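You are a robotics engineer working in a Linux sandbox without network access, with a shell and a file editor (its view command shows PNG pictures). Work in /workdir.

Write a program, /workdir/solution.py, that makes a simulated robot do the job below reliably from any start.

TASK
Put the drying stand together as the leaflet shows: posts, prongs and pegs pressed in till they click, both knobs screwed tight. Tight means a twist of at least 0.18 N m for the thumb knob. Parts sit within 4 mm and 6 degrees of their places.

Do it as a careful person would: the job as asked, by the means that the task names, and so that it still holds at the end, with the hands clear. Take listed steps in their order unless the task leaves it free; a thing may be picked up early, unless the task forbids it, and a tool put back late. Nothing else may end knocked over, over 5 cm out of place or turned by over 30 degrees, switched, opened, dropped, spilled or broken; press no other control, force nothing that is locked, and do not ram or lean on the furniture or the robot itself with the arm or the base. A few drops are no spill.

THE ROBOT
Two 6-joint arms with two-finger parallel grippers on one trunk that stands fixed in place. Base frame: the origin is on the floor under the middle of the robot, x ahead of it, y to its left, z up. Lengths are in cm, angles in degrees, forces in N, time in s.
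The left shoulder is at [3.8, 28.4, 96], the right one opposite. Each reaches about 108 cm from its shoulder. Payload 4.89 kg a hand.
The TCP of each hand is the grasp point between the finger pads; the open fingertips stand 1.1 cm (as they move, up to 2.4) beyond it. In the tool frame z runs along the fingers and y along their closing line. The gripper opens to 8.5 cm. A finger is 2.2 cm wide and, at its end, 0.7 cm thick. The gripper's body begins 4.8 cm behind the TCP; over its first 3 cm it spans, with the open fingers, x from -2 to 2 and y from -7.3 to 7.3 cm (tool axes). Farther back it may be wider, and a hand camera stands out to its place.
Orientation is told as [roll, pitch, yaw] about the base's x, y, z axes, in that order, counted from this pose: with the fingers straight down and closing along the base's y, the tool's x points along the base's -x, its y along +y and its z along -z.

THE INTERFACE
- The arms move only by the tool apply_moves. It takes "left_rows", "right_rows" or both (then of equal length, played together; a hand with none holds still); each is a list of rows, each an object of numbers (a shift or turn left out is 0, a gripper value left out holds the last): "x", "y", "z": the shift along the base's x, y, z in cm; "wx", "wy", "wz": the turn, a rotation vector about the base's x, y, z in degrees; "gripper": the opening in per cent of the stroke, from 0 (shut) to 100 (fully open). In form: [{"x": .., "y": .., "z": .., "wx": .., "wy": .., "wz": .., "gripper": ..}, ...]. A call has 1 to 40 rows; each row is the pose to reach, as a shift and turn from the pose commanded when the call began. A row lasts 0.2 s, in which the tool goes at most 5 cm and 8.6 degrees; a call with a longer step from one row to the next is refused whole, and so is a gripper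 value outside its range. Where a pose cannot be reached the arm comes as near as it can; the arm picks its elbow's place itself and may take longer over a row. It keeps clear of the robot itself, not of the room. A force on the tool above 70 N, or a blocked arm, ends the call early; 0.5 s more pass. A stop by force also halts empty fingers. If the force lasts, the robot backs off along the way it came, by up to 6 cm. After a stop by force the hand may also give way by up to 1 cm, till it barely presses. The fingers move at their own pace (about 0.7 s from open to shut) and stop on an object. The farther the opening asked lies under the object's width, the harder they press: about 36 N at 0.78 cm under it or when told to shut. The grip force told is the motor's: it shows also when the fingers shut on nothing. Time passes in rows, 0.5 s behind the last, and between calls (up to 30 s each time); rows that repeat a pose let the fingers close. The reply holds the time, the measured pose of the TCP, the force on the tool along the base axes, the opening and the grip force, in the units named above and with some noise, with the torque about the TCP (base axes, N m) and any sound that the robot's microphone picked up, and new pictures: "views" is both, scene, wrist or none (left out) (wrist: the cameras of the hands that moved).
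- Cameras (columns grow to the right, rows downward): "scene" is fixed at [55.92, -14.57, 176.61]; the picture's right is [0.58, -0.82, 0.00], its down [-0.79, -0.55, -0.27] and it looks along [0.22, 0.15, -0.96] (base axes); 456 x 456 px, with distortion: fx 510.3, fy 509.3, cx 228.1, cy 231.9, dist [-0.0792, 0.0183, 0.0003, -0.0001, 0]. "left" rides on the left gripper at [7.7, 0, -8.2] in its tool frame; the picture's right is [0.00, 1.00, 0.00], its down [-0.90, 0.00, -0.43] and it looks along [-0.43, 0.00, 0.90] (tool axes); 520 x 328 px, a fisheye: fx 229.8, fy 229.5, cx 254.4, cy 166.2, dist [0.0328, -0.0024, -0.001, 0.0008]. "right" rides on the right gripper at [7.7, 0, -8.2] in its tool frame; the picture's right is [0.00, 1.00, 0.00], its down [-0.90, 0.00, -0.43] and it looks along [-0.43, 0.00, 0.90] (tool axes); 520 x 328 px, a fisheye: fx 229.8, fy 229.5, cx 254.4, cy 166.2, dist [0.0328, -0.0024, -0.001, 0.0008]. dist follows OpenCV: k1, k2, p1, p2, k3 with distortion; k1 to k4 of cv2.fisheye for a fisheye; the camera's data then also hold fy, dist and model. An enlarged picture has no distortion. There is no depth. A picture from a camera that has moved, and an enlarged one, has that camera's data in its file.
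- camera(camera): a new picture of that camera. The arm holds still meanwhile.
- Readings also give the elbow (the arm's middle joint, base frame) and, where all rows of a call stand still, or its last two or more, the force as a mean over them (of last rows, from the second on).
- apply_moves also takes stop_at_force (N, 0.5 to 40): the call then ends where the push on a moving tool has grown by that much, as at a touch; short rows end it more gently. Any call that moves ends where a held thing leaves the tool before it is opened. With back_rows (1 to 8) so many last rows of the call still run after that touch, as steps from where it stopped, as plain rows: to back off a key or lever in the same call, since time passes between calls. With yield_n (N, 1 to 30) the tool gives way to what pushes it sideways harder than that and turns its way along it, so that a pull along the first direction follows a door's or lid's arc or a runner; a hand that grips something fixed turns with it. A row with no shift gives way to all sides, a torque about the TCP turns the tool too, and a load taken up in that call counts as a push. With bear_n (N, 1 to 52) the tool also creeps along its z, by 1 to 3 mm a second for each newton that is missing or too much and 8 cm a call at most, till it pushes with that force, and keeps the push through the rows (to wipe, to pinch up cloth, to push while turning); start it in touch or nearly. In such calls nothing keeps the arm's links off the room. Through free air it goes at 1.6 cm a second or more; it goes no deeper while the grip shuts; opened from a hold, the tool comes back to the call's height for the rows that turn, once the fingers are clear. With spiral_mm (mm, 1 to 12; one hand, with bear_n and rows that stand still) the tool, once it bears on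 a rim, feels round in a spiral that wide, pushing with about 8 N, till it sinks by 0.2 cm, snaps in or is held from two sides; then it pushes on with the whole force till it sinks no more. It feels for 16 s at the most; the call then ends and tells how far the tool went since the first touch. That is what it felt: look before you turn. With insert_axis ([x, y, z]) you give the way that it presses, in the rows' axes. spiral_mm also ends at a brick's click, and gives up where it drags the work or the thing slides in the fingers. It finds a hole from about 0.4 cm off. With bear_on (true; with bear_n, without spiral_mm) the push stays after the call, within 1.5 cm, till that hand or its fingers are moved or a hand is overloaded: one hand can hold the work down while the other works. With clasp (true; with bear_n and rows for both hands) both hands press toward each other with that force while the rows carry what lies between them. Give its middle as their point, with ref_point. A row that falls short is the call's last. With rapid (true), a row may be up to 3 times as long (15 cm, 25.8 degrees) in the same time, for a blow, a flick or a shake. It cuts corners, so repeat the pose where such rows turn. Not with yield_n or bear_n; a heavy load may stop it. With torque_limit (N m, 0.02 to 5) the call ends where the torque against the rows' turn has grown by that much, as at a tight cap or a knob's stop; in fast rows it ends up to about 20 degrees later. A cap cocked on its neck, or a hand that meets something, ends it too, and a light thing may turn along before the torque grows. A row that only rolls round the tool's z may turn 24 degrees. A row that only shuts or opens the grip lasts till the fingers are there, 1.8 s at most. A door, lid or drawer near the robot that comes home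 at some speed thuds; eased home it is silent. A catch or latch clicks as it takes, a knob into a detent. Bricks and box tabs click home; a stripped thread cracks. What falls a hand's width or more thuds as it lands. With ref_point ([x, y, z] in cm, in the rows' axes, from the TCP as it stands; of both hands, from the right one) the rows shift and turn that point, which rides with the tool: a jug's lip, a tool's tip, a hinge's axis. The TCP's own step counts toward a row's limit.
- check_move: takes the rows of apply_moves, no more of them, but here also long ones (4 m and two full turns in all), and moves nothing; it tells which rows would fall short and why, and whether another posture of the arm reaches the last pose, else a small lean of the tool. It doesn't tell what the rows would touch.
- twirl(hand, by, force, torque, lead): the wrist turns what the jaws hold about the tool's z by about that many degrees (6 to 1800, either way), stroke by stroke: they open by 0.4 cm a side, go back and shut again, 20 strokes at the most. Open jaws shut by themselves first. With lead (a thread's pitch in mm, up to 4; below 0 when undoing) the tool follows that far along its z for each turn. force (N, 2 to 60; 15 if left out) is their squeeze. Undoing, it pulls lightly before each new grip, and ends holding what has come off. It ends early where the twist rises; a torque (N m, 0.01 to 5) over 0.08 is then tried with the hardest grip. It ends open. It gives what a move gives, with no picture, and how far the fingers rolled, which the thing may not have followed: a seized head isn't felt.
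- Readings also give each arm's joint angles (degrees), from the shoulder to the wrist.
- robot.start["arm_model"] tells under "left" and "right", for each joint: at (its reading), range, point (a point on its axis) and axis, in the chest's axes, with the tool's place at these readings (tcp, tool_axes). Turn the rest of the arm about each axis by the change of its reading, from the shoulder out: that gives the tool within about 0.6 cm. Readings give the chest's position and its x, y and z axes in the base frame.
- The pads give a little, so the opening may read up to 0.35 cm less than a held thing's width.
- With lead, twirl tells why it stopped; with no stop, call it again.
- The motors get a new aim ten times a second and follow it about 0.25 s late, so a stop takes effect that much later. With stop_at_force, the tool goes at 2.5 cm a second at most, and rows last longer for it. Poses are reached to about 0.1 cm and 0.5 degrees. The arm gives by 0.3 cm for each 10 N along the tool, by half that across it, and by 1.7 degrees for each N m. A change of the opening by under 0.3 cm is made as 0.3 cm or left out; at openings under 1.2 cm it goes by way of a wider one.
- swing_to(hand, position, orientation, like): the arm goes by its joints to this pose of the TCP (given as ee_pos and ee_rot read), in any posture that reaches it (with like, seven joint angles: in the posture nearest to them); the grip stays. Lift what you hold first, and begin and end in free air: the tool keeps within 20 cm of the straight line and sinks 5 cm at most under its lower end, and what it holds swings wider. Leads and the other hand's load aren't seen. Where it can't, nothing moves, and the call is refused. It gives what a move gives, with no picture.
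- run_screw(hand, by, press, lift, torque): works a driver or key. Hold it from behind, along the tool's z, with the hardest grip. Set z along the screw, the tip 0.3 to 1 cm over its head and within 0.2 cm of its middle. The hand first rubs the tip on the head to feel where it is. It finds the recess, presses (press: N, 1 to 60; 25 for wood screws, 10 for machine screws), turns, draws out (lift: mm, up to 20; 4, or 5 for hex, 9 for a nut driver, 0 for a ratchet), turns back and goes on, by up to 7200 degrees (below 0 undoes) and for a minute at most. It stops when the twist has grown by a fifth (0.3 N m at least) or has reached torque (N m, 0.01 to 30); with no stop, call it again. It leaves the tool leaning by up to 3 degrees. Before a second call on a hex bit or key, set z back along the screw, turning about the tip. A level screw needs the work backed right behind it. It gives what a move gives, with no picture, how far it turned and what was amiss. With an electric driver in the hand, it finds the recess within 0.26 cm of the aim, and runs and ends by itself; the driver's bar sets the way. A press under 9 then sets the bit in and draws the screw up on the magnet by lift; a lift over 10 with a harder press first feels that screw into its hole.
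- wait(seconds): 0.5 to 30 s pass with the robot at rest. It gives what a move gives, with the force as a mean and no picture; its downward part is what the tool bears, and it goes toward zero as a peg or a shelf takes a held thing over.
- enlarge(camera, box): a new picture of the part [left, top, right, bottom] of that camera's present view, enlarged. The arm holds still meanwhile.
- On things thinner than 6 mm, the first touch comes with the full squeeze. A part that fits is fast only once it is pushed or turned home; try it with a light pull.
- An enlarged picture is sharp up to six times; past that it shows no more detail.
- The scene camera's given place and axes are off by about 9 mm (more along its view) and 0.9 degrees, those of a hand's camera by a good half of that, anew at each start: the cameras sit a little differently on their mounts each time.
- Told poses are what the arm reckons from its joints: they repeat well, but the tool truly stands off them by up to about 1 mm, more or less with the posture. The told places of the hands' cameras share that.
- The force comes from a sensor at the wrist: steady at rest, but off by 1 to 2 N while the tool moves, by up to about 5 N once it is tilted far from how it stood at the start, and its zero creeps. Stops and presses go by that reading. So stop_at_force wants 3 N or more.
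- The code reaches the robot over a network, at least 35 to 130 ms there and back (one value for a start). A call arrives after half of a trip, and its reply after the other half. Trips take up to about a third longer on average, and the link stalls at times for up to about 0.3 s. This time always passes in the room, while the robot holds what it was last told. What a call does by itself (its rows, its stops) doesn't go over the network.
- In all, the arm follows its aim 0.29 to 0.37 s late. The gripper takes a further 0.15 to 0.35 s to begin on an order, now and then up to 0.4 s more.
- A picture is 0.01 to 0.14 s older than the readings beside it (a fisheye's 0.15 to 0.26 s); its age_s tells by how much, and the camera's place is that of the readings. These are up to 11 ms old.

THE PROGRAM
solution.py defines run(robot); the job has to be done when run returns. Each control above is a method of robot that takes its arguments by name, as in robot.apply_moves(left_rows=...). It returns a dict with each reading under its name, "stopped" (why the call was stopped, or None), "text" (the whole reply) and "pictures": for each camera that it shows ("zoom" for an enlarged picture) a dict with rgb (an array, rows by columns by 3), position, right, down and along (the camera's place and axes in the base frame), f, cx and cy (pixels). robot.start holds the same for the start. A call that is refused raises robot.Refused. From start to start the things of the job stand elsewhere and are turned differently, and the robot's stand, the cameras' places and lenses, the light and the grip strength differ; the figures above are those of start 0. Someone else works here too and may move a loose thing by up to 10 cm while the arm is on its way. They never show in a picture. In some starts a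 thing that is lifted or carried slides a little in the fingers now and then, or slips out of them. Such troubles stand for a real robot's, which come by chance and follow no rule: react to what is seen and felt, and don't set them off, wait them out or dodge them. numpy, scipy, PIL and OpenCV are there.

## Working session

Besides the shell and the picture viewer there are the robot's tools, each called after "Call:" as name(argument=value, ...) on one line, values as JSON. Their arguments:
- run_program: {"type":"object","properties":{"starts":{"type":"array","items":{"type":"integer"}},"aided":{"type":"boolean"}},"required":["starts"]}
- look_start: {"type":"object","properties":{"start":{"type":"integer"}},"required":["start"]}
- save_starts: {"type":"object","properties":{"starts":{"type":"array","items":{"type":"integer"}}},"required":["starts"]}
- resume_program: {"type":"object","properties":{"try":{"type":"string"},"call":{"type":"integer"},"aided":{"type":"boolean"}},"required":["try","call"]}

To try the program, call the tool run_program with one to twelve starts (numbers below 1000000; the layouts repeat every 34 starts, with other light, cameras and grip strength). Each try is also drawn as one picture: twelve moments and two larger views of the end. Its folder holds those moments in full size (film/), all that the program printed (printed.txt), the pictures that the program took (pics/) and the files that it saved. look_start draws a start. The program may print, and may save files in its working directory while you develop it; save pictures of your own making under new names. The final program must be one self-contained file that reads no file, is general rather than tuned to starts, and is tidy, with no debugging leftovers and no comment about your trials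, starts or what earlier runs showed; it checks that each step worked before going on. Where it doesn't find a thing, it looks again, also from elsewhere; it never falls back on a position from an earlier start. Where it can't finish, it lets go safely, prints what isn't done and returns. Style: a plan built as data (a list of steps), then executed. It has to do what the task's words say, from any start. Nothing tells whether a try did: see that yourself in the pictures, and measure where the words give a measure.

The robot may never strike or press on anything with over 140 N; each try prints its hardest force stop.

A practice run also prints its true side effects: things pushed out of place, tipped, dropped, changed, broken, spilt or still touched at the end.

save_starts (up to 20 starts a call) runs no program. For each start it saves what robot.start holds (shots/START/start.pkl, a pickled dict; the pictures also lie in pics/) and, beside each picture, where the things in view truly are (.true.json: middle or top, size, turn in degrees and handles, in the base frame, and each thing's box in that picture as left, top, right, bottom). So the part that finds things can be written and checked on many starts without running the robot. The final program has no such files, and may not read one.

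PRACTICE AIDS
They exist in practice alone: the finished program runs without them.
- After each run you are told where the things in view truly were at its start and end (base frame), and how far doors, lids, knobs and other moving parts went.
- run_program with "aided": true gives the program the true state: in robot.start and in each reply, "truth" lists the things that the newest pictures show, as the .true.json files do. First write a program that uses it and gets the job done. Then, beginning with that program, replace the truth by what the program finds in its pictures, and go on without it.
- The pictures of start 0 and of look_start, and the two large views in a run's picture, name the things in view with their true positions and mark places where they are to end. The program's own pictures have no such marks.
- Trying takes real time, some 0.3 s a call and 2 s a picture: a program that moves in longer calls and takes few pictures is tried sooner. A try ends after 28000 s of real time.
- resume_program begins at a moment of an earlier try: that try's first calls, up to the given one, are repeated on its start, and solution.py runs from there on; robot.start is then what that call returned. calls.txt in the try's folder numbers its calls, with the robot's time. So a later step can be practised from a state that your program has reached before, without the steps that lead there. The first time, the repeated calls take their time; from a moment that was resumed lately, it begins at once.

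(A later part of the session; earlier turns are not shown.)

```bash
cd /workdir; ls; wc -l src/*.py; ls runs 2>/dev/null | tail -20
```

```text
log008.pkl
pics
runs
shots
solution.py
src
start0
tools
   166 src/10_geometry.py
   127 src/20_things.py
   141 src/30_arm.py
   302 src/40_planning.py
   341 src/50_vision.py
   167 src/60_body.py
   127 src/70_cell.py
   222 src/75_finding.py
   183 src/80_handling.py
   190 src/85_fitting.py
   105 src/90_plan.py
    94 src/dev_rec.py
    55 src/exp_core.py
  2220 total
018_start13
018_start2
018_start8
019_start0
020_start0
020_start10
020_start17
020_start8
021_start1
021_start10
021_start12
021_start13
021_start15
021_start2
021_start3
021_start4
021_start5
021_start6
021_start7
021_start9
```

```bash
cd /workdir; cat src/10_geometry.py src/20_things.py src/30_arm.py
```

```text
"""Assemble the drying stand in the order of its leaflet.

Every thing is a small solid model.  The models are found in the pictures by colour and fitted
to their edges; they also serve as the obstacles for planning grips and paths.  Lengths are in
cm, angles in degrees, forces in N, and poses are 4 x 4 matrices in the robot's base frame.
"""
import itertools
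import re
from dataclasses import dataclass, field
from functools import cached_property
from typing import Callable

import cv2
import numpy as np
from scipy import ndimage
from scipy.optimize import least_squares
from scipy.spatial.transform import Rotation

# ---------------------------------------------------------------------------- geometry

UP = np.array([0.0, 0.0, 1.0])
TOOL_DOWN = np.diag([-1.0, 1.0, -1.0, 1.0])


def pose(shift=(0, 0, 0), turn=(0, 0, 0)):
    """The pose with this shift and this rotation vector."""
    result = np.eye(4)
    result[:3, :3] = cv2.Rodrigues(np.radians(np.asarray(turn, float)))[0]
    result[:3, 3] = shift
    return result


def yawed(angle):
    return pose(turn=(0, 0, angle))


def inverse(frame):
    return np.linalg.inv(frame)


def place(frame, points):
    """Points given in a frame (or in each of many frames), told in the base frame."""
    points = np.asarray(points, float)
    if frame.ndim == 2:
        return points @ frame[:3, :3].T + frame[:3, 3]
    return points @ frame[:, :3, :3].transpose(0, 2, 1) + frame[:, None, :3, 3]


def shifted(frame, shift):
    result = np.array(frame)
    result[..., :3, 3] += shift
    return result


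def turned(frame, turn, about):
    """A frame after a turn about a point."""
    return pose(about, turn) @ pose(-np.asarray(about)) @ frame


def turn_between(start, end):
    """The rotation vector that takes one frame's axes to another's."""
    change = end[..., :3, :3] @ np.swapaxes(start[..., :3, :3], -1, -2)
    return Rotation.from_matrix(change).as_rotvec(degrees=True)


def length(vector):
    return np.linalg.norm(vector, axis=-1)


def unit(vector):
    return vector / np.maximum(length(vector), 1e-9)[..., None]


def lean(frame):
    """The angle of a frame's z axis from the vertical."""
    return np.degrees(np.arccos(np.clip(frame[2, 2], -1, 1)))


def heading(frame):
    return np.degrees(np.arctan2(frame[1, 0], frame[0, 0]))


def circle(x, y, z, radius, count=32):
    angle = np.arange(count) * 2 * np.pi / count
    return np.c_[x + radius * np.cos(angle), y + radius * np.sin(angle), np.full(count, z)]


def rectangle(x, y, z, half_x, half_y):
    return np.array([(x + a * half_x, y + b * half_y, z)
                     for a, b in ((1, 1), (-1, 1), (-1, -1), (1, -1))])


def grid(x_range, y_range, step):
    """Level shifts that fill two ranges."""
    x, y = np.meshgrid(np.arange(x_range[0], x_range[1] + 1e-6, step),
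                       np.arange(y_range[0], y_range[1] + 1e-6, step))
    return np.c_[x.ravel(), y.ravel(), np.zeros(x.size)]


@dataclass(eq=False)
class Solid:
    """A convex piece: its corners for the cameras, and a box or cylinder for collisions."""
    corners: np.ndarray
    frame: np.ndarray
    half: np.ndarray
    is_round: bool
    colour: str = None

    def at(self, frame):
        return Solid(place(frame, self.corners), frame @ self.frame, self.half, self.is_round,
                     self.colour)

    def distance(self, points):
        beyond = np.abs((points - self.frame[:3, 3]) @ self.frame[:3, :3])
        if self.is_round:
            beyond = np.c_[np.hypot(beyond[:, 0], beyond[:, 1]), beyond[:, 2]] - self.half[1:]
        else:
            beyond -= self.half
        return length(np.maximum(beyond, 0)) + np.minimum(beyond.max(axis=1), 0)

    def entry(self, eye, rays):
        """How far each ray from the eye runs before it meets this solid; infinite if it misses."""
        eye, rays = (eye - self.frame[:3, 3]) @ self.frame[:3, :3], rays @ self.frame[:3, :3] + 1e-9
        ends = np.sort([(-self.half - eye) / rays, (self.half - eye) / rays], axis=0)
        enter, leave = ends[0].max(axis=1), ends[1].min(axis=1)
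        if self.is_round:
            square = (rays[:, :2] ** 2).sum(axis=1)
            closest = -(rays[:, :2] @ eye[:2]) / square
            chord = closest ** 2 - (eye[:2] @ eye[:2] - self.half[0] ** 2) / square
            chord = np.sign(chord) * np.sqrt(np.abs(chord))
            enter, leave = np.maximum(enter, closest - chord), np.minimum(leave, closest + chord)
        return np.where((enter < leave) & (leave > 0), enter, np.inf)


def box(x, y, z, colour=None):
    """The box that spans these three ranges."""
    spans = np.array([x, y, z], float)
    return Solid(np.array(list(itertools.product(*spans))), pose(spans.mean(axis=1)),
                 np.abs(spans[:, 1] - spans[:, 0]) / 2, False, colour)


def lathe(profile, colour=None, x=0.0, y=0.0):
    """The round solid with this convex profile of (height, radius) pairs."""
    heights, radii = np.array(profile, float).T
    corners = np.vstack([circle(x, y, z, radius) for z, radius in profile])
    half = np.array([radii.max(), radii.max(), np.ptp(heights) / 2])
    return Solid(corners, pose((x, y, heights.min() + half[2])), half, True, colour)


def clearance(points, radii, solids, enough=3.0):
    """For each row of spheres, its least distance to the solids, up to what is enough."""
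    flat = points.reshape(-1, 3)
    radii = np.broadcast_to(radii, points.shape[:-1]).ravel()
    least = np.full(len(flat), enough)
    reach = radii + enough
    x, y, z = flat.T.copy()
    for solid in solids:
        middle = solid.frame[:3, 3]
        extent = np.abs(solid.frame[:3, :3]) @ solid.half
        near = np.flatnonzero(z - reach < middle[2] + extent[2])
        near = near[np.abs(x[near] - middle[0]) - reach[near] < extent[0]]
        near = near[np.abs(y[near] - middle[1]) - reach[near] < extent[1]]
        if len(near):
            least[near] = np.minimum(least[near], solid.distance(flat[near]) - radii[near])
    return least.reshape(points.shape[:-1]).min(axis=-1)


# ---------------------------------------------------------------------------- the things

TABLE = 74.0
BASE_TOP, SOCKET_DEPTH, PIN_LENGTH, POST_HEIGHT, RAIL_HEIGHT = 3.5, 2.7, 1.5, 17.0, 1.2
BOARD_TOP, RIDGE_TOP, BLOCK_TOP = 0.8, 1.8, 2.6
SOCKETS = [(12.0, 4.6), (-12.0, 4.6)]
PRONG_HOLES = [(-13.8, -3.0), (-7.0, -3.0)]
PEG_HOLES = [(-0.2, -3.0), (6.6, -3.0)]
RING, RING_HEIGHT = (13.4, -3.0), 0.8


@dataclass(eq=False)
class Shape:
    """A kind of thing.  Its frame has the origin at the middle of its foot and z up."""
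    name: str
    solids: list
    width: float = 0.0
    symmetry: int = 1
    holes: list = field(default_factory=list)
    rims: list = field(default_factory=list)
    spheres: np.ndarray = None

    @cached_property
    def height(self):
        return max(solid.corners[:, 2].max() for solid in self.solids)

    @cached_property
    def girth(self):
        """About how long the thing's outline is."""
        return 2 * np.ptp(np.vstack([solid.corners for solid in self.solids]), axis=0).sum()


def column(low, high, radius):
    """Spheres that cover an upright rod."""
    heights = np.linspace(low + 0.6 * radius, high - 0.6 * radius,
                          int((high - low) / radius / 1.2) + 1)
    return np.array([(0, 0, z, 1.1 * radius) for z in heights])


def slab(half_x, half_y, height, colour):
    """A box that is recognised by its top face."""
    return [box((-half_x, half_x), (-half_y, half_y), (0, height - 0.02)),
            box((-half_x, half_x), (-half_y, half_y), (height - 0.02, height), colour)]


def rod(name, height, pin, colour):
    solids = [lathe([(2.0, 0.65), (height - 0.3, 0.65), (height, 0.48)], colour),
              lathe([(PIN_LENGTH, 0.9), (1.56, 0.95), (1.9, 0.95), (2.0, 0.85)], colour),
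              lathe([(0, 0.53 * pin), (0.45, pin), (PIN_LENGTH, pin)], colour)]
    spheres = np.vstack([column(0, PIN_LENGTH, pin), [(0, 0, 1.7, 1.0)], column(2, height, 0.65)])
    return Shape(name, solids, width=1.3, symmetry=0, spheres=spheres)


POST = Shape("post", [box((-0.9, 0.9), (-0.9, 0.9), (0, POST_HEIGHT), "wood"),
                      lathe([(POST_HEIGHT, 0.4), (19, 0.4)])],
             width=1.8, symmetry=4,
             spheres=np.vstack([column(0.3, POST_HEIGHT, 1.1), column(POST_HEIGHT, 19, 0.45)]))
PRONG = rod("prong", 15.0, 0.5, "cream")
PEG = rod("peg", 9.5, 0.4, "green")
RODS = (POST, PRONG, PEG)
RAIL = Shape("rail", slab(14, 1.1, RAIL_HEIGHT, "wood"),
             width=2.2, symmetry=2, holes=[circle(x, 0, RAIL_HEIGHT, 0.56) for x in (-12, 12)],
             spheres=np.array([(x, y, 0.6, 0.8) for x in np.linspace(-13.4, 13.4, 25)
                               for y in (-0.5, 0.5)]))
RAIL_ON_EDGE = Shape("rail", slab(14, 0.6, 2.2, "wood"), width=1.2, symmetry=2,
                     spheres=np.array([(x, 0, z, 0.8) for x in np.linspace(-13.4, 13.4, 25)
                                       for z in (0.6, 1.6)]))
KNOB = Shape("knob", [lathe([(0, 1.41), (1.6, 1.46), (2.0, 1.26)], "cream")], width=3.0, symmetry=0,
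             spheres=np.c_[circle(0, 0, 1.0, 0.55, 6), np.full(6, 1.15)])
HOLDER = Shape("holder", [lathe([(0, 2.7), (8.8, 2.7)], "steel")], width=5.4, symmetry=0,
               rims=[circle(0, 0, 8.8, 2.58)],
               spheres=np.vstack([np.c_[circle(0, 0, z, 1.7, 10), np.full(10, 1.15)]
                                  for z in np.linspace(0.9, 7.9, 6)]))
BASE = Shape("base", slab(17, 7, BASE_TOP, "white")
             + [lathe([(BASE_TOP, 3.4), (BASE_TOP + RING_HEIGHT, 3.4)], None, *RING)],
             holes=[rectangle(*at, BASE_TOP, 0.94, 0.94) for at in SOCKETS]
             + [circle(*at, BASE_TOP, 0.54) for at in PRONG_HOLES]
             + [circle(*at, BASE_TOP, 0.44) for at in PEG_HOLES])
BOARD = Shape("board", [box((-15.4, 15.4), (-8.5, 8.25), (0, BOARD_TOP), "board"),
                        box((-15.4, 15.4), (3.0, 8.25), (BOARD_TOP, BLOCK_TOP), "board")]
              + [box((x - 0.5, x + 0.5), (-8.0, -4.6), (BOARD_TOP, RIDGE_TOP)) for x in (-8, 8)])
BOARD_SLOTS = [(shape, pose((x, 5.2, z))) for shape, x, z in (
    (POST, -12.5, 0.8), (POST, -7.5, 0.8), (PRONG, -2.5, 1.1), (PRONG, 2.5, 1.1),
    (PEG, 7.5, 1.1), (PEG, 12.5, 1.1))]
STOCKED_BOARD = Shape("board", BOARD.solids + [solid.at(slot) for shape, slot in BOARD_SLOTS
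                                              for solid in shape.solids])
LEAFLET = Shape("leaflet", [box((-21, 21), (0, 0.1), (0, 29.7), "white").at(
    pose((0, 0, 0.6), (-30, 0, 0))), box((-21, 21), (15, 22), (0, 26))])
ROOM = [box((61, 140), (-110, 110), (0, TABLE)), box((122, 140), (-110, 110), (0, 200)),
        box((20, 140), (82, 110), (0, 200)), box((20, 140), (-110, -82), (0, 200)),
        box((-25, 22), (-50, 50), (0, 90))]


@dataclass(eq=False)
class Thing:
    """A thing on the table; while it is held it has a grip, once it is in place a seat on the base."""
    shape: Shape
    pose: np.ndarray
    grip: np.ndarray = None
    seat: np.ndarray = None

    @property
    def is_loose(self):
        return self.seat is None and self.grip is None

    @property
    def solids(self):
        return [solid.at(self.pose) for solid in self.shape.solids]

    @property
    def middle(self):
        return place(self.pose, (0, 0, self.shape.height / 2))

    @property
    def hinge(self):
        """The point, in its own frame, that the thing would turn about."""
        if self.grip is None:
            return self.shape.height / 2 * UP
        return place(self.grip, (0, 0, 0.5))


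def resting(shape, level, yaw, roll=0):
    """The pose in which a thing, rolled about its x axis, lies on a level, its middle over the origin."""
    frame = yawed(yaw) @ pose(turn=(roll, 0, 0)) @ pose(-shape.height / 2 * UP)
    lowest = min(place(frame, solid.corners)[:, 2].min() for solid in shape.solids)
    return shifted(frame, (level - lowest) * UP)

# ---------------------------------------------------------------------------- the robot's shape

HANDS = ("left", "right")
SHOULDER = np.array([6.0, 42.0, 96.0])
UPPER_ARM, FOREARM, WRIST_OFFSET, WRIST_LINK, TOOL_LENGTH = 42.5, 39.2, 13.4, 10.0, 24.21
JOINT_LOW = np.array([-60.0, -45.0, 13.0, -30.0, 25.0, -171.0])
JOINT_HIGH = np.array([80.0, 100.0, 150.0, 230.0, 155.0, 171.0])
STROKE = 8.5
PAD_LENGTH, PAD_HALF_WIDTH = 3.75, 1.1
CAMERA = np.array([7.7, 0.0, -8.2])
MIRROR = np.diag([1.0, -1.0, 1.0, 1.0])


def outward_to(hand, point):
    """The level direction from a hand's shoulder to a point."""
    return unit((point - SHOULDER * (1, 1 if hand == "left" else -1, 1)) * (1, 1, 0))


def arm_plane(swing):
    """The outward and the sideways direction of the left arm's plane."""
    cos, sin, zero = np.cos(swing), np.sin(swing), np.zeros_like(swing)
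    return np.stack([cos, -sin, zero], -1), np.stack([sin, cos, zero], -1)


def in_plane(angle, outward):
    return np.sin(angle)[:, None] * outward + np.cos(angle)[:, None] * UP


def forward(hand, joints):
    """The tool poses of these joint angles, and the centres of the arm's collision spheres."""
    q = np.radians(np.atleast_2d(joints)).T
    outward, side = arm_plane(q[0])
    elbow = SHOULDER + UPPER_ARM * in_plane(q[1], outward)
    wrist = elbow + FOREARM * in_plane(q[1] + q[2], outward)
    pitch = q[1] + q[2] - q[3] + np.pi / 2
    link = in_plane(pitch, outward)
    knee = wrist - WRIST_OFFSET * side
    hub = knee + WRIST_LINK * link
    z = np.sin(q[4])[:, None] * in_plane(pitch + np.pi / 2, outward) - np.cos(q[4])[:, None] * side
    x = -np.cos(q[5])[:, None] * link + np.sin(q[5])[:, None] * np.cross(z, link)
    tools = np.tile(np.eye(4), (len(x), 1, 1))
    tools[:, :3] = np.stack([x, np.cross(z, x), z, hub + TOOL_LENGTH * z], -1)
    centres = np.stack([elbow + share * (wrist - elbow) for share in np.linspace(0, 1, 7)]
                       + [elbow - 7 * side, elbow - 15 * side, wrist + 3 * side, wrist - 7 * side,
                          knee, knee - 3 * link, knee + 5 * link, hub, hub - 3 * z, hub + 4 * z], 1)
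    if hand == "right":
        return MIRROR @ tools @ MIRROR, centres * (1, -1, 1)
    return tools, centres


ARM_RADII = np.array([7.5, 6, 6, 6, 6, 6, 6, 7.5, 7.5, 6, 6, 6, 6, 6, 5.5, 5.5, 5.2])


def solve(hand, tools):
    """The elbow-up joint angles for these tool poses; NaN where a pose is out of reach."""
    tools = np.asarray(tools).reshape(-1, 4, 4)
    if hand == "right":
        tools = MIRROR @ tools @ MIRROR
    x, z = tools[:, :3, 0], tools[:, :3, 2]
    hub = tools[:, :3, 3] - TOOL_LENGTH * z - SHOULDER
    with np.errstate(invalid="ignore"):
        swing = -np.arctan2(hub[:, 1], hub[:, 0]) - np.arcsin(WRIST_OFFSET / length(hub[:, :2]))
        outward, side = arm_plane(swing)
        pitch = np.arctan2(-z[:, 2], (z * outward).sum(1))
        link = in_plane(pitch, outward)
        wrist = hub - WRIST_LINK * link
        out, high = (wrist * outward).sum(1), wrist[:, 2]
        bend = np.arccos((out ** 2 + high ** 2 - UPPER_ARM ** 2 - FOREARM ** 2)
                         / (2 * UPPER_ARM * FOREARM))
        lift = np.arctan2(out, high) - np.arctan2(FOREARM * np.sin(bend),
                                                  UPPER_ARM + FOREARM * np.cos(bend))
        roll = np.arctan2((x * np.cross(z, link)).sum(1), -(x * link).sum(1))
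        return np.degrees(np.stack([swing, lift, bend, lift + bend + np.pi / 2 - pitch,
                                    np.arccos(-(z * side).sum(1)), roll], 1))


def in_range(joints):
    pitch = joints[..., 1] + joints[..., 2] - joints[..., 3] + 90
    return (((joints >= JOINT_LOW) & (joints <= JOINT_HIGH)).all(axis=-1)
            & (pitch > 10) & (pitch < 145))


def knuckle(gap):
    """Where a finger's linkage ends, as (y, z) in the tool frame."""
    y = 0.77 + gap / 2
    return y, np.sqrt(5.75 ** 2 - (y - 1.32) ** 2) - 7.75


def fingertip(gap):
    return knuckle(gap)[1] + 4.45


def hand_spheres(gap):
    """Rows of (x, y, z, radius) that cover the hand at this opening."""
    y, z = knuckle(gap)
    tip = fingertip(gap)
    finger = [(x, gap / 2 + 0.35, tip - back, 0.45)
              for x in (-0.75, 0, 0.75) for back in (0.35, 1.1, 1.9, 2.7, 3.4)]
    finger += [(x, y + out, z + ahead, 0.95) for x in (-0.7, 0.7)
               for out, ahead in ((0.2, 0), (0.9, -0.3), (1.8, -0.65))]
    finger += [(x, y + 0.2, z + 1.0, 0.7) for x in (-0.6, 0.6)]
    finger += [(x, y + share * (1.32 - y) + 0.2, z + share * (-7.75 - z), 0.9)
               for x in (-1.3, 1.3) for share in (0.05, 0.3, 0.55)]
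    outer = np.array([5.6 + 0.13 * gap, -7.0 - 0.2 * (gap - 3)])
    finger += [(x, *(outer + share * (np.array([y + 1.8, z - 0.65]) - outer)), 1.1)
               for x in (-0.5, 0.5) for share in (0, 0.25, 0.5, 0.75)]
    finger += [(x, across, -6.2, 1.5) for x in (-0.9, 0.9) for across in (0.8, 2.4)]
    finger += [(0, 4.0, -8.2, 2.0), (0, 1.8, -8.3, 3.0)]
    finger = np.array(finger)
    body = [(0, 0, -11, 4.4), (0, 0, -14, 4.6), (0, 0, -17, 4.8), (5.5, 0, -11.5, 2.2),
            (8.4, 0, -9.7, 2.9)]
    return np.vstack([finger, finger * (1, -1, 1, 1), body])


def hand_clearance(tools, spheres, solids):
    return clearance(place(tools, spheres[:, :3]), spheres[:, 3], solids)


def arm_clearance(hand, joints, spheres, solids):
    """The clearance of the arm and of the spheres that ride on its tool; -9 if out of range."""
    result = np.full(len(joints), -9.0)
    good = in_range(joints)
    if good.any():
        tools, centres = forward(hand, joints[good])
        result[good] = np.minimum(hand_clearance(tools, spheres, solids),
                                  clearance(centres, ARM_RADII, solids))
    return result


def arm_solids(hand, tool):
    """An arm that stands still, as an obstacle for the other one."""
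    centres = np.vstack([forward(hand, solve(hand, tool))[1][0],
                         place(tool, [(0, 0, -12), (0, 0, -4), CAMERA])])
    return [box(*np.c_[centre - 7.5, centre + 7.5]) for centre in centres]


def tool_pose(position, azimuth, tilt):
    """The tool leaning by tilt, its fingers pointing down and toward azimuth."""
    return pose(position, (0, 0, azimuth)) @ pose(turn=(0, -tilt, 0)) @ TOOL_DOWN
```

```bash
cd /workdir; cat src/40_planning.py src/60_body.py
```

```text
# ---------------------------------------------------------------------------- planning

TILTS = {0: 0.5, 12: 0.1, 22: 0.0, 31: 0.1, 39: 0.4, 46: 0.8, 53: 1.5, 60: 2.5,
         -12: 0.9, -24: 1.5, -36: 2.5}
PAD_HEIGHTS = {"post": (15.2, 16.4), "prong": (13.0, 13.9), "peg": (7.5, 8.4), "holder": (7.4, 8.2)}
APPROACH, LIFT = 6.0, 3.2
SAFE = 2.0


def grips(shape):
    """Ways to hold a part, each a tool pose in the part's frame with a cost."""
    tip = fingertip(shape.width)
    for tilt, cost in TILTS.items():
        sin, cos = np.sin(np.radians(tilt)), np.cos(np.radians(tilt))
        if shape.name in PAD_HEIGHTS:
            for rank, height in enumerate(PAD_HEIGHTS[shape.name]):
                grip = tool_pose((0, 0, height), 0, tilt) @ pose((0, 0, PAD_LENGTH / 2 - tip))
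                yield grip, cost + 0.5 * rank
        elif shape is KNOB and abs(tilt) < 50:
            across = 0.4 * sin
            back = (0.85 - (PAD_HALF_WIDTH - abs(across)) * abs(sin)) / cos
            yield tool_pose((0, 0, 1.2), 0, tilt) @ pose((-across, 0, back - tip)), abs(tilt) / 25
        elif shape.name == "rail" and abs(tilt) < 40:
            for along, (depth, depth_cost) in itertools.product((5, 4, 6.5, 2.5, 0),
                                                                ((1.5, 0), (0.9, 0.4))):
                edge = (-along, 0, shape.height - depth + PAD_HALF_WIDTH * abs(sin))
                unseen = max(0, 4.5 + min(tilt, 0) / 6 - along)
                yield (tool_pose(edge, 0, tilt) @ pose((0, 0, -tip)),
                       abs(tilt) / 25 + depth_cost + 0.5 * unseen + 0.05 * along)


def shallow_grips(shape):
    """Ways to take a part that lies on its side, so that it can then be stood up."""
    depth, tip = min(shape.width / 2 - 0.24, 1.4), fingertip(shape.width)
    heights = [0.8 * shape.height, 0.62 * shape.height]
    for height, tilt in itertools.product(heights, (46, 55, 64, 72, -46, -55, -64, -72)):
        across = np.sign(tilt) * (depth - PAD_HALF_WIDTH * np.cos(np.radians(tilt)))
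        yield tool_pose((across, 0, height), 0, tilt) @ pose((0, 0, -tip)), abs(abs(tilt) - 60) / 15 + (tilt < 0)


def corner_grips(shape):
    """Ways to take a part that leans by its corners, so that it can then be laid flat."""
    middle = shape.height / 2 * UP
    return [(turned(grip, (roll, 0, 0), middle), cost + abs(roll) / 15)
            for grip, cost in grips(shape) for roll in (13, -13, 26, -26) if cost < 1.6]


def equivalents(shape, frame, step=10):
    """All poses in which a part looks the same as in this one."""
    count = shape.symmetry or 360 // step
    return np.array([frame @ yawed(360 * i / count) for i in range(count)])


def opening(shape):
    """How far the fingers open to take a part or to leave it."""
    return shape.width + 1.3


def load_spheres(shape, grip):
    """The spheres of a part that is held with this grip, in the tool frame."""
    return np.c_[place(inverse(grip), shape.spheres[:, :3]), shape.spheres[:, 3]]


def strain(joints):
    """A cost for postures near the arm's limits."""
    return (np.maximum(0, 32 - joints[..., 2]) / 10 + np.maximum(0, np.abs(joints[..., 5]) - 120) / 60
            + np.abs(joints[..., 4] - 90) / 60 + np.abs(joints[..., 5]) / 500)


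def crowding(room):
    """A cost for a small clearance; infinite for none."""
    return np.where(room > 0.08, 3 * np.maximum(0, 1 - room / 1.2) ** 2, np.inf)


@dataclass
class Visit:
    """The tool's pose where it takes or leaves a part, and the shift that frees the open hand.

    For a knob, sweep is how far the hand can turn it from there in one stroke.
    """
    tool: np.ndarray
    away: np.ndarray
    cost: float
    sweep: float = 0.0


def room_to_work(hand, shape, joints, solids):
    """The arm's clearance with the fingers on a part, and with them opened from it."""
    spheres = np.vstack([hand_spheres(shape.width), hand_spheres(opening(shape))])
    return arm_clearance(hand, joints, spheres, solids)


def best_visit(hand, shape, grip, frames, rise, solids):
    """The best of these poses of a part for a grip; the part has to go up and down by rise."""
    tools = frames @ grip
    low, high = solve(hand, tools), solve(hand, shifted(tools, rise * UP))
    keep = in_range(low) & in_range(high) & (np.abs(low - high).max(axis=1) < 60)
    if not keep.any():
        return None
    frames, tools, low, high = frames[keep], tools[keep], low[keep], high[keep]
    spread = hand_spheres(opening(shape))
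    loaded = np.vstack([hand_spheres(shape.width), load_spheres(shape, grip)])
    room = np.minimum(room_to_work(hand, shape, low + (high - low) / rise, solids),
                      arm_clearance(hand, high, loaded, solids))
    cost = (crowding(room) + crowding(room_to_work(hand, shape, low, solids)) / 4
            + np.maximum(strain(low), strain(high)))
    best = None
    for i in np.argsort(cost)[:4]:
        if np.isinf(cost[i]) or (best and best.cost <= cost[i]):
            break
        own = [solid.at(frames[i]) for solid in shape.solids]
        for rank, way in enumerate((-tools[i, :3, 2], frames[i, :3, 2], UP)):
            line = np.array([shifted(tools[i], way * far) for far in np.linspace(0.9, APPROACH, 8)])
            joints = solve(hand, line)
            others = arm_clearance(hand, joints, spread, solids)
            if np.abs(joints - low[i]).max() < 60 and hand_clearance(line, spread, own).min() > 0:
                total = (cost[i] - crowding(room[i]) + crowding(min(room[i], others.min()))
                         + crowding(others[-1] - 0.3) / 2 + 0.2 * rank)
                if total < (best.cost if best else np.inf):
                    best = Visit(tools[i], way * APPROACH, float(total))
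    return best


def best_sweep(hand, grip, frame, rise, solids):
    """The visit from which a hand can turn a knob in this pose farthest clockwise."""
    frames = equivalents(KNOB, frame)[::-1]
    joints, landing = solve(hand, frames @ grip), solve(hand, shifted(frames @ grip, UP))
    free = in_range(landing) & (np.maximum(strain(joints), strain(landing)) < 2.2)
    free &= np.minimum(room_to_work(hand, KNOB, joints, solids) + 0.6,
                       room_to_work(hand, KNOB, landing, solids)) > 0.7
    onward = free & np.roll(free, -1) & (np.abs(joints - np.roll(joints, -1, axis=0)).max(axis=1) < 22)
    sweeps = np.array([10 * np.cumprod(np.roll(onward, -i)[:27]).sum() for i in range(len(frames))])
    for i in np.argsort(-sweeps, kind="stable")[:8]:
        visit = sweeps[i] >= 60 and best_visit(hand, KNOB, grip, frames[i][None], rise, solids)
        if visit:
            return Visit(visit.tool, visit.away, visit.cost / 2 + 300 / sweeps[i], sweeps[i])
    return None


@dataclass
class Goal:
    """A pose for a part, to which it comes straight down by rise."""
    frame: np.ndarray
    rise: float
    is_screwed: bool = False

    def visit(self, hand, shape, grip, solids):
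        if self.is_screwed:
            return best_sweep(hand, grip, self.frame, self.rise, solids)
        return best_visit(hand, shape, grip, equivalents(shape, self.frame), self.rise, solids)


@dataclass
class Transfer:
    """A way to take a part to a goal."""
    part: Thing
    goal: Goal
    hand: str
    grip: np.ndarray
    pick: Visit
    leave: Visit
    cost: float


def plan_transfer(part, goal, solids, choices=None):
    """The easiest way for either hand to take a part to a goal, by one of these grips; or None."""
    shape, best = part.shape, None
    choices = choices or (shallow_grips(shape) if lean(part.pose) > 55 else grips(shape))
    for (grip, cost), hand in itertools.product(sorted(choices, key=lambda choice: choice[1]), HANDS):
        if best and best.cost <= cost + 0.5:
            break
        pick = Goal(part.pose, LIFT).visit(hand, shape, grip, solids)
        if not pick or (best and best.cost <= cost + pick.cost):
            continue
        leave = goal.visit(hand, shape, grip, solids)
        if leave and not (best and best.cost <= cost + pick.cost + leave.cost):
            best = Transfer(part, goal, hand, grip, pick, leave, cost + pick.cost + leave.cost)
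    return best


def free_spots(shape, yaw, solids):
    """Poses on the table with room all round in which a part may stand for a while, the nearest first."""
    spots = sorted(grid((69, 84), (-27, 33), 3), key=lambda spot: np.hypot(2 * (spot[0] - 72), spot[1]))
    for spot in spots:
        frame = pose(spot + TABLE * UP, (0, 0, yaw))
        points = place(frame, shape.spheres[:, :3])
        if points[:, 0].min() > 66 and clearance(points, shape.spheres[:, 3], solids, 4.0) > 3.5:
            yield frame


def plan_relay(part, goal, solids):
    """A way to lay a part flat on the table where it can be taken to its goal from, or None."""
    shape = RAIL if part.shape is RAIL_ON_EDGE else part.shape
    ways = [(roll, None) for roll in ((42, -42) if part.shape is RAIL_ON_EDGE else (0,))]
    if part.shape in (RAIL, KNOB) and 4 < lean(part.pose) < 55:
        ways.append((0, corner_grips(shape)))
    spots = itertools.islice(free_spots(shape, 90, [solid for solid in solids if solid not in ROOM]), 12)
    for spot in spots:
        if not plan_transfer(Thing(shape, spot), goal, solids):
            continue
        for roll, choices in ways:
            frame = shifted(resting(part.shape, TABLE + 0.3 * bool(choices), 90, roll), spot[:3, 3] * (1, 1, 0))
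            transfer = plan_transfer(part, Goal(frame, LIFT), solids, choices)
            if transfer:
                return transfer
    return None


class Router:
    """Finds a path in joint space on which the arm, the hand and its load keep clear."""

    SPREAD = np.array([9.0, 12.0, 18.0, 20.0, 18.0, 35.0])
    WEIGHT = np.array([1.5, 1.5, 1.0, 0.6, 0.6, 0.45])
    random = np.random.default_rng(0)

    def __init__(self, hand, spheres, solids, start, goal):
        self.hand, self.spheres, self.solids = hand, spheres, solids
        self.ends = solve(hand, np.array([start, goal]))
        self.end_points = np.array([start[:3, 3], goal[:3, 3]])
        self.end_room = self.room(self.ends)[0]

    def room(self, joints):
        tools, centres = forward(self.hand, joints)
        return np.minimum(hand_clearance(tools, self.spheres, self.solids),
                          clearance(centres, ARM_RADII, self.solids)), tools[:, :3, 3]

    def is_free(self, first, second):
        """Whether a straight piece keeps SAFE, or near the ends nearly the room found there."""
        count = int(self.distance(first, second) / 0.8) + 2
        joints = np.linspace(first, second, count)
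        for part in (joints[::5], joints):
            room, points = self.room(part)
            far = length(points[:, None] - self.end_points)
            wanted = np.minimum(SAFE, (self.end_room - 0.25 * np.abs(self.end_room) - 0.02
                                       + 0.1 * far).min(axis=1))
            if (room < wanted).any():
                return False
        return True

    def distance(self, first, second):
        return length((first - second) * self.WEIGHT)

    def sample(self):
        while True:
            share = self.random.choice([0, 1, self.random.random()])
            joints = self.ends[0] + share * (self.ends[1] - self.ends[0])
            joints = joints + self.SPREAD * self.random.normal(size=6) * self.random.uniform(0.1, 1.2)
            joints[1] -= self.random.uniform(0, 10)
            if in_range(joints):
                return joints

    def escapes(self):
        """Postures straight above and behind either end, the nearest first."""
        for far, tool in itertools.product((4, 8, 13, 20, 28), forward(self.hand, self.ends)[0]):
            home = -outward_to(self.hand, tool[:3, 3])
            for way in (UP, -tool[:3, 2], UP + 0.5 * home, 0.4 * UP + home):
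                joints = solve(self.hand, shifted(tool, far * unit(way)))[0]
                if in_range(joints):
                    yield joints

    def connect(self, tries=1200):
        """Grow a tree from either end until the two can be joined."""
        trees = [[[self.ends[0]]], [[self.ends[1]]]]
        for joints in itertools.chain(self.escapes(), (self.sample() for _ in range(tries))):
            if self.room(joints[None])[0][0] < min(self.end_room.min(), SAFE) - 0.1:
                continue
            branches = []
            for tree in trees:
                nearest = sorted(tree, key=lambda branch: self.distance(branch[-1], joints))[:2]
                branch = next((b for b in nearest if self.is_free(b[-1], joints)), None)
                if branch:
                    tree.append(branch + [joints])
                    branches.append(branch)
            if len(branches) == 2:
                return branches[0] + [joints] + branches[1][::-1]
        return None

    def shorten(self, path):
        for _ in range(25):
            i = self.random.integers(1, len(path) - 1)
            before, after = path[i - 1], path[i + 1]
            if self.is_free(before, after):
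                del path[i]
                if len(path) == 2:
                    break
                continue
            toward = before + self.random.random() * (after - before)
            nearer = path[i] + self.random.uniform(0.15, 0.5) * (toward - path[i])
            if self.is_free(before, nearer) and self.is_free(nearer, after):
                path[i] = nearer
        return path

    def path(self):
        """The corners of a free path from the start to the goal, or None."""
        if np.isnan(self.ends).any():
            return None
        if self.is_free(*self.ends):
            return list(self.ends)
        path = self.connect()
        return path and self.shorten(path)


# ---------------------------------------------------------------------------- moving

MOST_ROWS = 40
TOUCH = 4.0
GIVE_DOWN, GIVE_ALONG = 0.04, 0.015


class Trouble(Exception):
    """A step did not go as planned."""


def eased(efforts):
    """Where the rows of a move lie, as shares of it, given its effort (in rows) so far at each share."""
    total = efforts[-1]
    count = int(np.ceil(total + 1.5))
    speeds = np.minimum(1, 0.35 * np.minimum(np.arange(count) + 1, count - np.arange(count)))
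    while speeds.sum() < total:
        speeds = np.insert(speeds, count // 2, 1.0)
    return np.interp(np.cumsum(speeds) / speeds.sum() * total, efforts,
                     np.linspace(0, 1, len(efforts)))


def nearest_on(path, tool):
    """The pose on a path that is nearest to the tool's."""
    fine = np.linspace(path[:-1], path[1:], 20).reshape(-1, 4, 4)
    best = fine[length(((fine - tool) * (15, 15, 15, 1)).reshape(-1, 16)).argmin()]
    return pose(best[:3, 3], Rotation.from_matrix(best[:3, :3]).as_rotvec(degrees=True))


class Body:
    """The robot's controls, in terms of absolute poses; sound is the last one that a catch has made."""

    def __init__(self, robot):
        self.robot = robot
        self.readings = dict(robot.start)
        self.aim = {hand: self.tool(hand) for hand in HANDS}
        self.cameras = {name: Camera() for name in (*HANDS, "scene")}
        self.idle = {hand: np.zeros(3) for hand in HANDS}
        self.sound = None

    def tool(self, hand):
        turn = Rotation.from_euler("xyz", self.readings[hand + "_ee_rot"], degrees=True)
        return pose(self.readings[hand + "_ee_pos"], turn.as_rotvec(degrees=True)) @ TOOL_DOWN

    def gap(self, hand):
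        return self.readings[hand + "_finger_gap"]

    def force(self, hand):
        return np.array(self.readings.get(hand + "_mean force") or self.readings[hand + "_contact_force"])

    def torque(self, hand):
        return np.array(self.readings[hand + "_ft_torque"])

    def send(self, hand, rows, **options):
        """One call of apply_moves; gives why it was stopped, or None."""
        self.readings = self.robot.apply_moves(**{hand + "_rows": rows}, **options)
        self.sound = [self.sound, *re.findall("snap|pop", str(self.readings.get("heard")))][-1]
        return self.readings["stopped"]

    def play(self, hand, tools, pressing=False, **options):
        """Go through these poses, one a row; gives why the arm was stopped, or None."""
        for first in range(0, len(tools), MOST_ROWS):
            chunk, aim = np.array(tools[first:first + MOST_ROWS]), self.aim[hand]
            rows, last = [], np.zeros(3)
            for shift, turn in zip(chunk[:, :3, 3] - aim[:3, 3], turn_between(aim, chunk)):
                last = min(turn, turn - 360 * unit(turn), key=lambda way: length(way - last))
                rows.append(dict(zip(("x", "y", "z", "wx", "wy", "wz"), map(float, [*shift, *last]))))
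            stopped = self.send(hand, rows, **options)
            tool = self.tool(hand)
            aim = nearest_on([aim, *chunk], tool) if stopped else chunk[-1]
            astray = length(tool[:3, 3] - aim[:3, 3]) > 0.3 or length(turn_between(tool, aim)) > 1.5
            self.aim[hand] = tool if astray and (stopped or not pressing) else aim
            if stopped:
                return stopped
        return None

    def line(self, hand, goal, step=2.5, **options):
        """Go straight to a pose, by at most step a row."""
        start = self.aim[hand]
        shift, turn = goal[:3, 3] - start[:3, 3], turn_between(start, goal)
        shares = eased([0, max(length(shift) / step, length(turn) / 6, 0.01)])
        tools = [shifted(turned(start, share * turn, start[:3, 3]), share * shift) for share in shares]
        return self.play(hand, tools + tools[-1:], **options)

    def shift(self, hand, shift, step=2.5, **options):
        return self.line(hand, shifted(self.aim[hand], shift), step, **options)

    def nudge(self, hand, turn, about):
        """Make a small turn by way of a larger one, which the arm follows more exactly."""
        goal = turned(self.aim[hand], turn, about)
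        self.line(hand, shifted(turned(goal, 1.6 * unit(turn), about), 0.3 * UP))
        return self.play(hand, [goal] * 3)

    def pause(self, hand):
        """Hold still, for new readings."""
        self.play(hand, [self.aim[hand]] * 3, pressing=True)

    def tare(self, hand):
        """Note what the force sensor reads while the tool touches nothing."""
        self.pause(hand)
        self.idle[hand] = self.force(hand)

    def bearing(self, hand):
        """How hard the tool pushes down."""
        return (self.force(hand) - self.idle[hand])[2]

    def bear_more(self, hand, force):
        """Move the aim so far that a tool that rests on something pushes down this much harder."""
        along = self.tool(hand)[:3, 2]
        goal = shifted(self.aim[hand], -force * (GIVE_DOWN * UP + GIVE_ALONG * along[2] * along))
        return self.play(hand, [goal] * 3, pressing=True)

    def bear(self, hand, force):
        """Push down with about this force."""
        for _ in range(5):
            missing = force - self.bearing(hand)
            if abs(missing) < 1 + 0.05 * force:
                return
            self.bear_more(hand, np.clip(missing, -20, 8))

    def relax(self, hand):
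        """Stop pushing and pulling."""
        goal = self.aim[hand].copy()
        goal[:3, 3] = self.tool(hand)[:3, 3]
        return self.play(hand, [goal] * 3, pressing=True)

    def follow(self, hand, corners):
        """Go along a path in joint space, slowing down at its corners."""
        tools = []
        for start, end in zip(corners, corners[1:]):
            fine = forward(hand, np.linspace(start, end, 60))[0]
            efforts = np.maximum(length(np.diff(fine[:, :3, 3], axis=0)) / 4.2,
                                 length(turn_between(fine[:-1], fine[1:])) / 7.5) + 1e-6
            shares = eased(np.r_[0, np.cumsum(efforts)])
            tools += list(forward(hand, start + shares[:, None] * (end - start))[0])
        return self.play(hand, tools + tools[-1:])

    def grip(self, hand, gap):
        """Set the fingers' opening and wait for them."""
        row = {"gripper": float(np.clip(100 * gap / STROKE, 0, 100))}
        return self.send(hand, [row, row])

    def screens(self):
        """The spheres of both arms and hands, which hide things from the cameras."""
        spheres = []
        for hand in HANDS:
            tool, on_hand = self.tool(hand), hand_spheres(self.gap(hand))[:-2]
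            spheres += [np.c_[place(tool, on_hand[:, :3]), on_hand[:, 3]],
                        np.c_[forward(hand, solve(hand, tool))[1][0], ARM_RADII]]
        return np.vstack(spheres)

    def look(self, camera):
        picture = self.robot.camera(camera=camera)["pictures"][camera]
        view = View(picture, self.cameras[camera], self.screens())
        if camera in HANDS:
            view.marks = [pad_marks(self.tool(camera), self.gap(camera), view.eye)]
        return view

    def zoom(self, camera, view, points):
        """An enlarged picture of the part of a fresh view that shows these points."""
        pixels = view.pixels(np.asarray(points))
        half = np.clip(np.ptp(pixels, axis=0).max() / 2, view.size[0] / 11, view.size.min() / 2 - 1)
        middle = np.clip((pixels.min(axis=0) + pixels.max(axis=0)) / 2, half, view.size - half - 1)
        corners = [round(value) for value in (*(middle - half), *(middle + half))]
        picture = self.robot.enlarge(camera=camera, box=corners)["pictures"]["zoom"]
        return View(picture, self.cameras[camera], self.screens())
```

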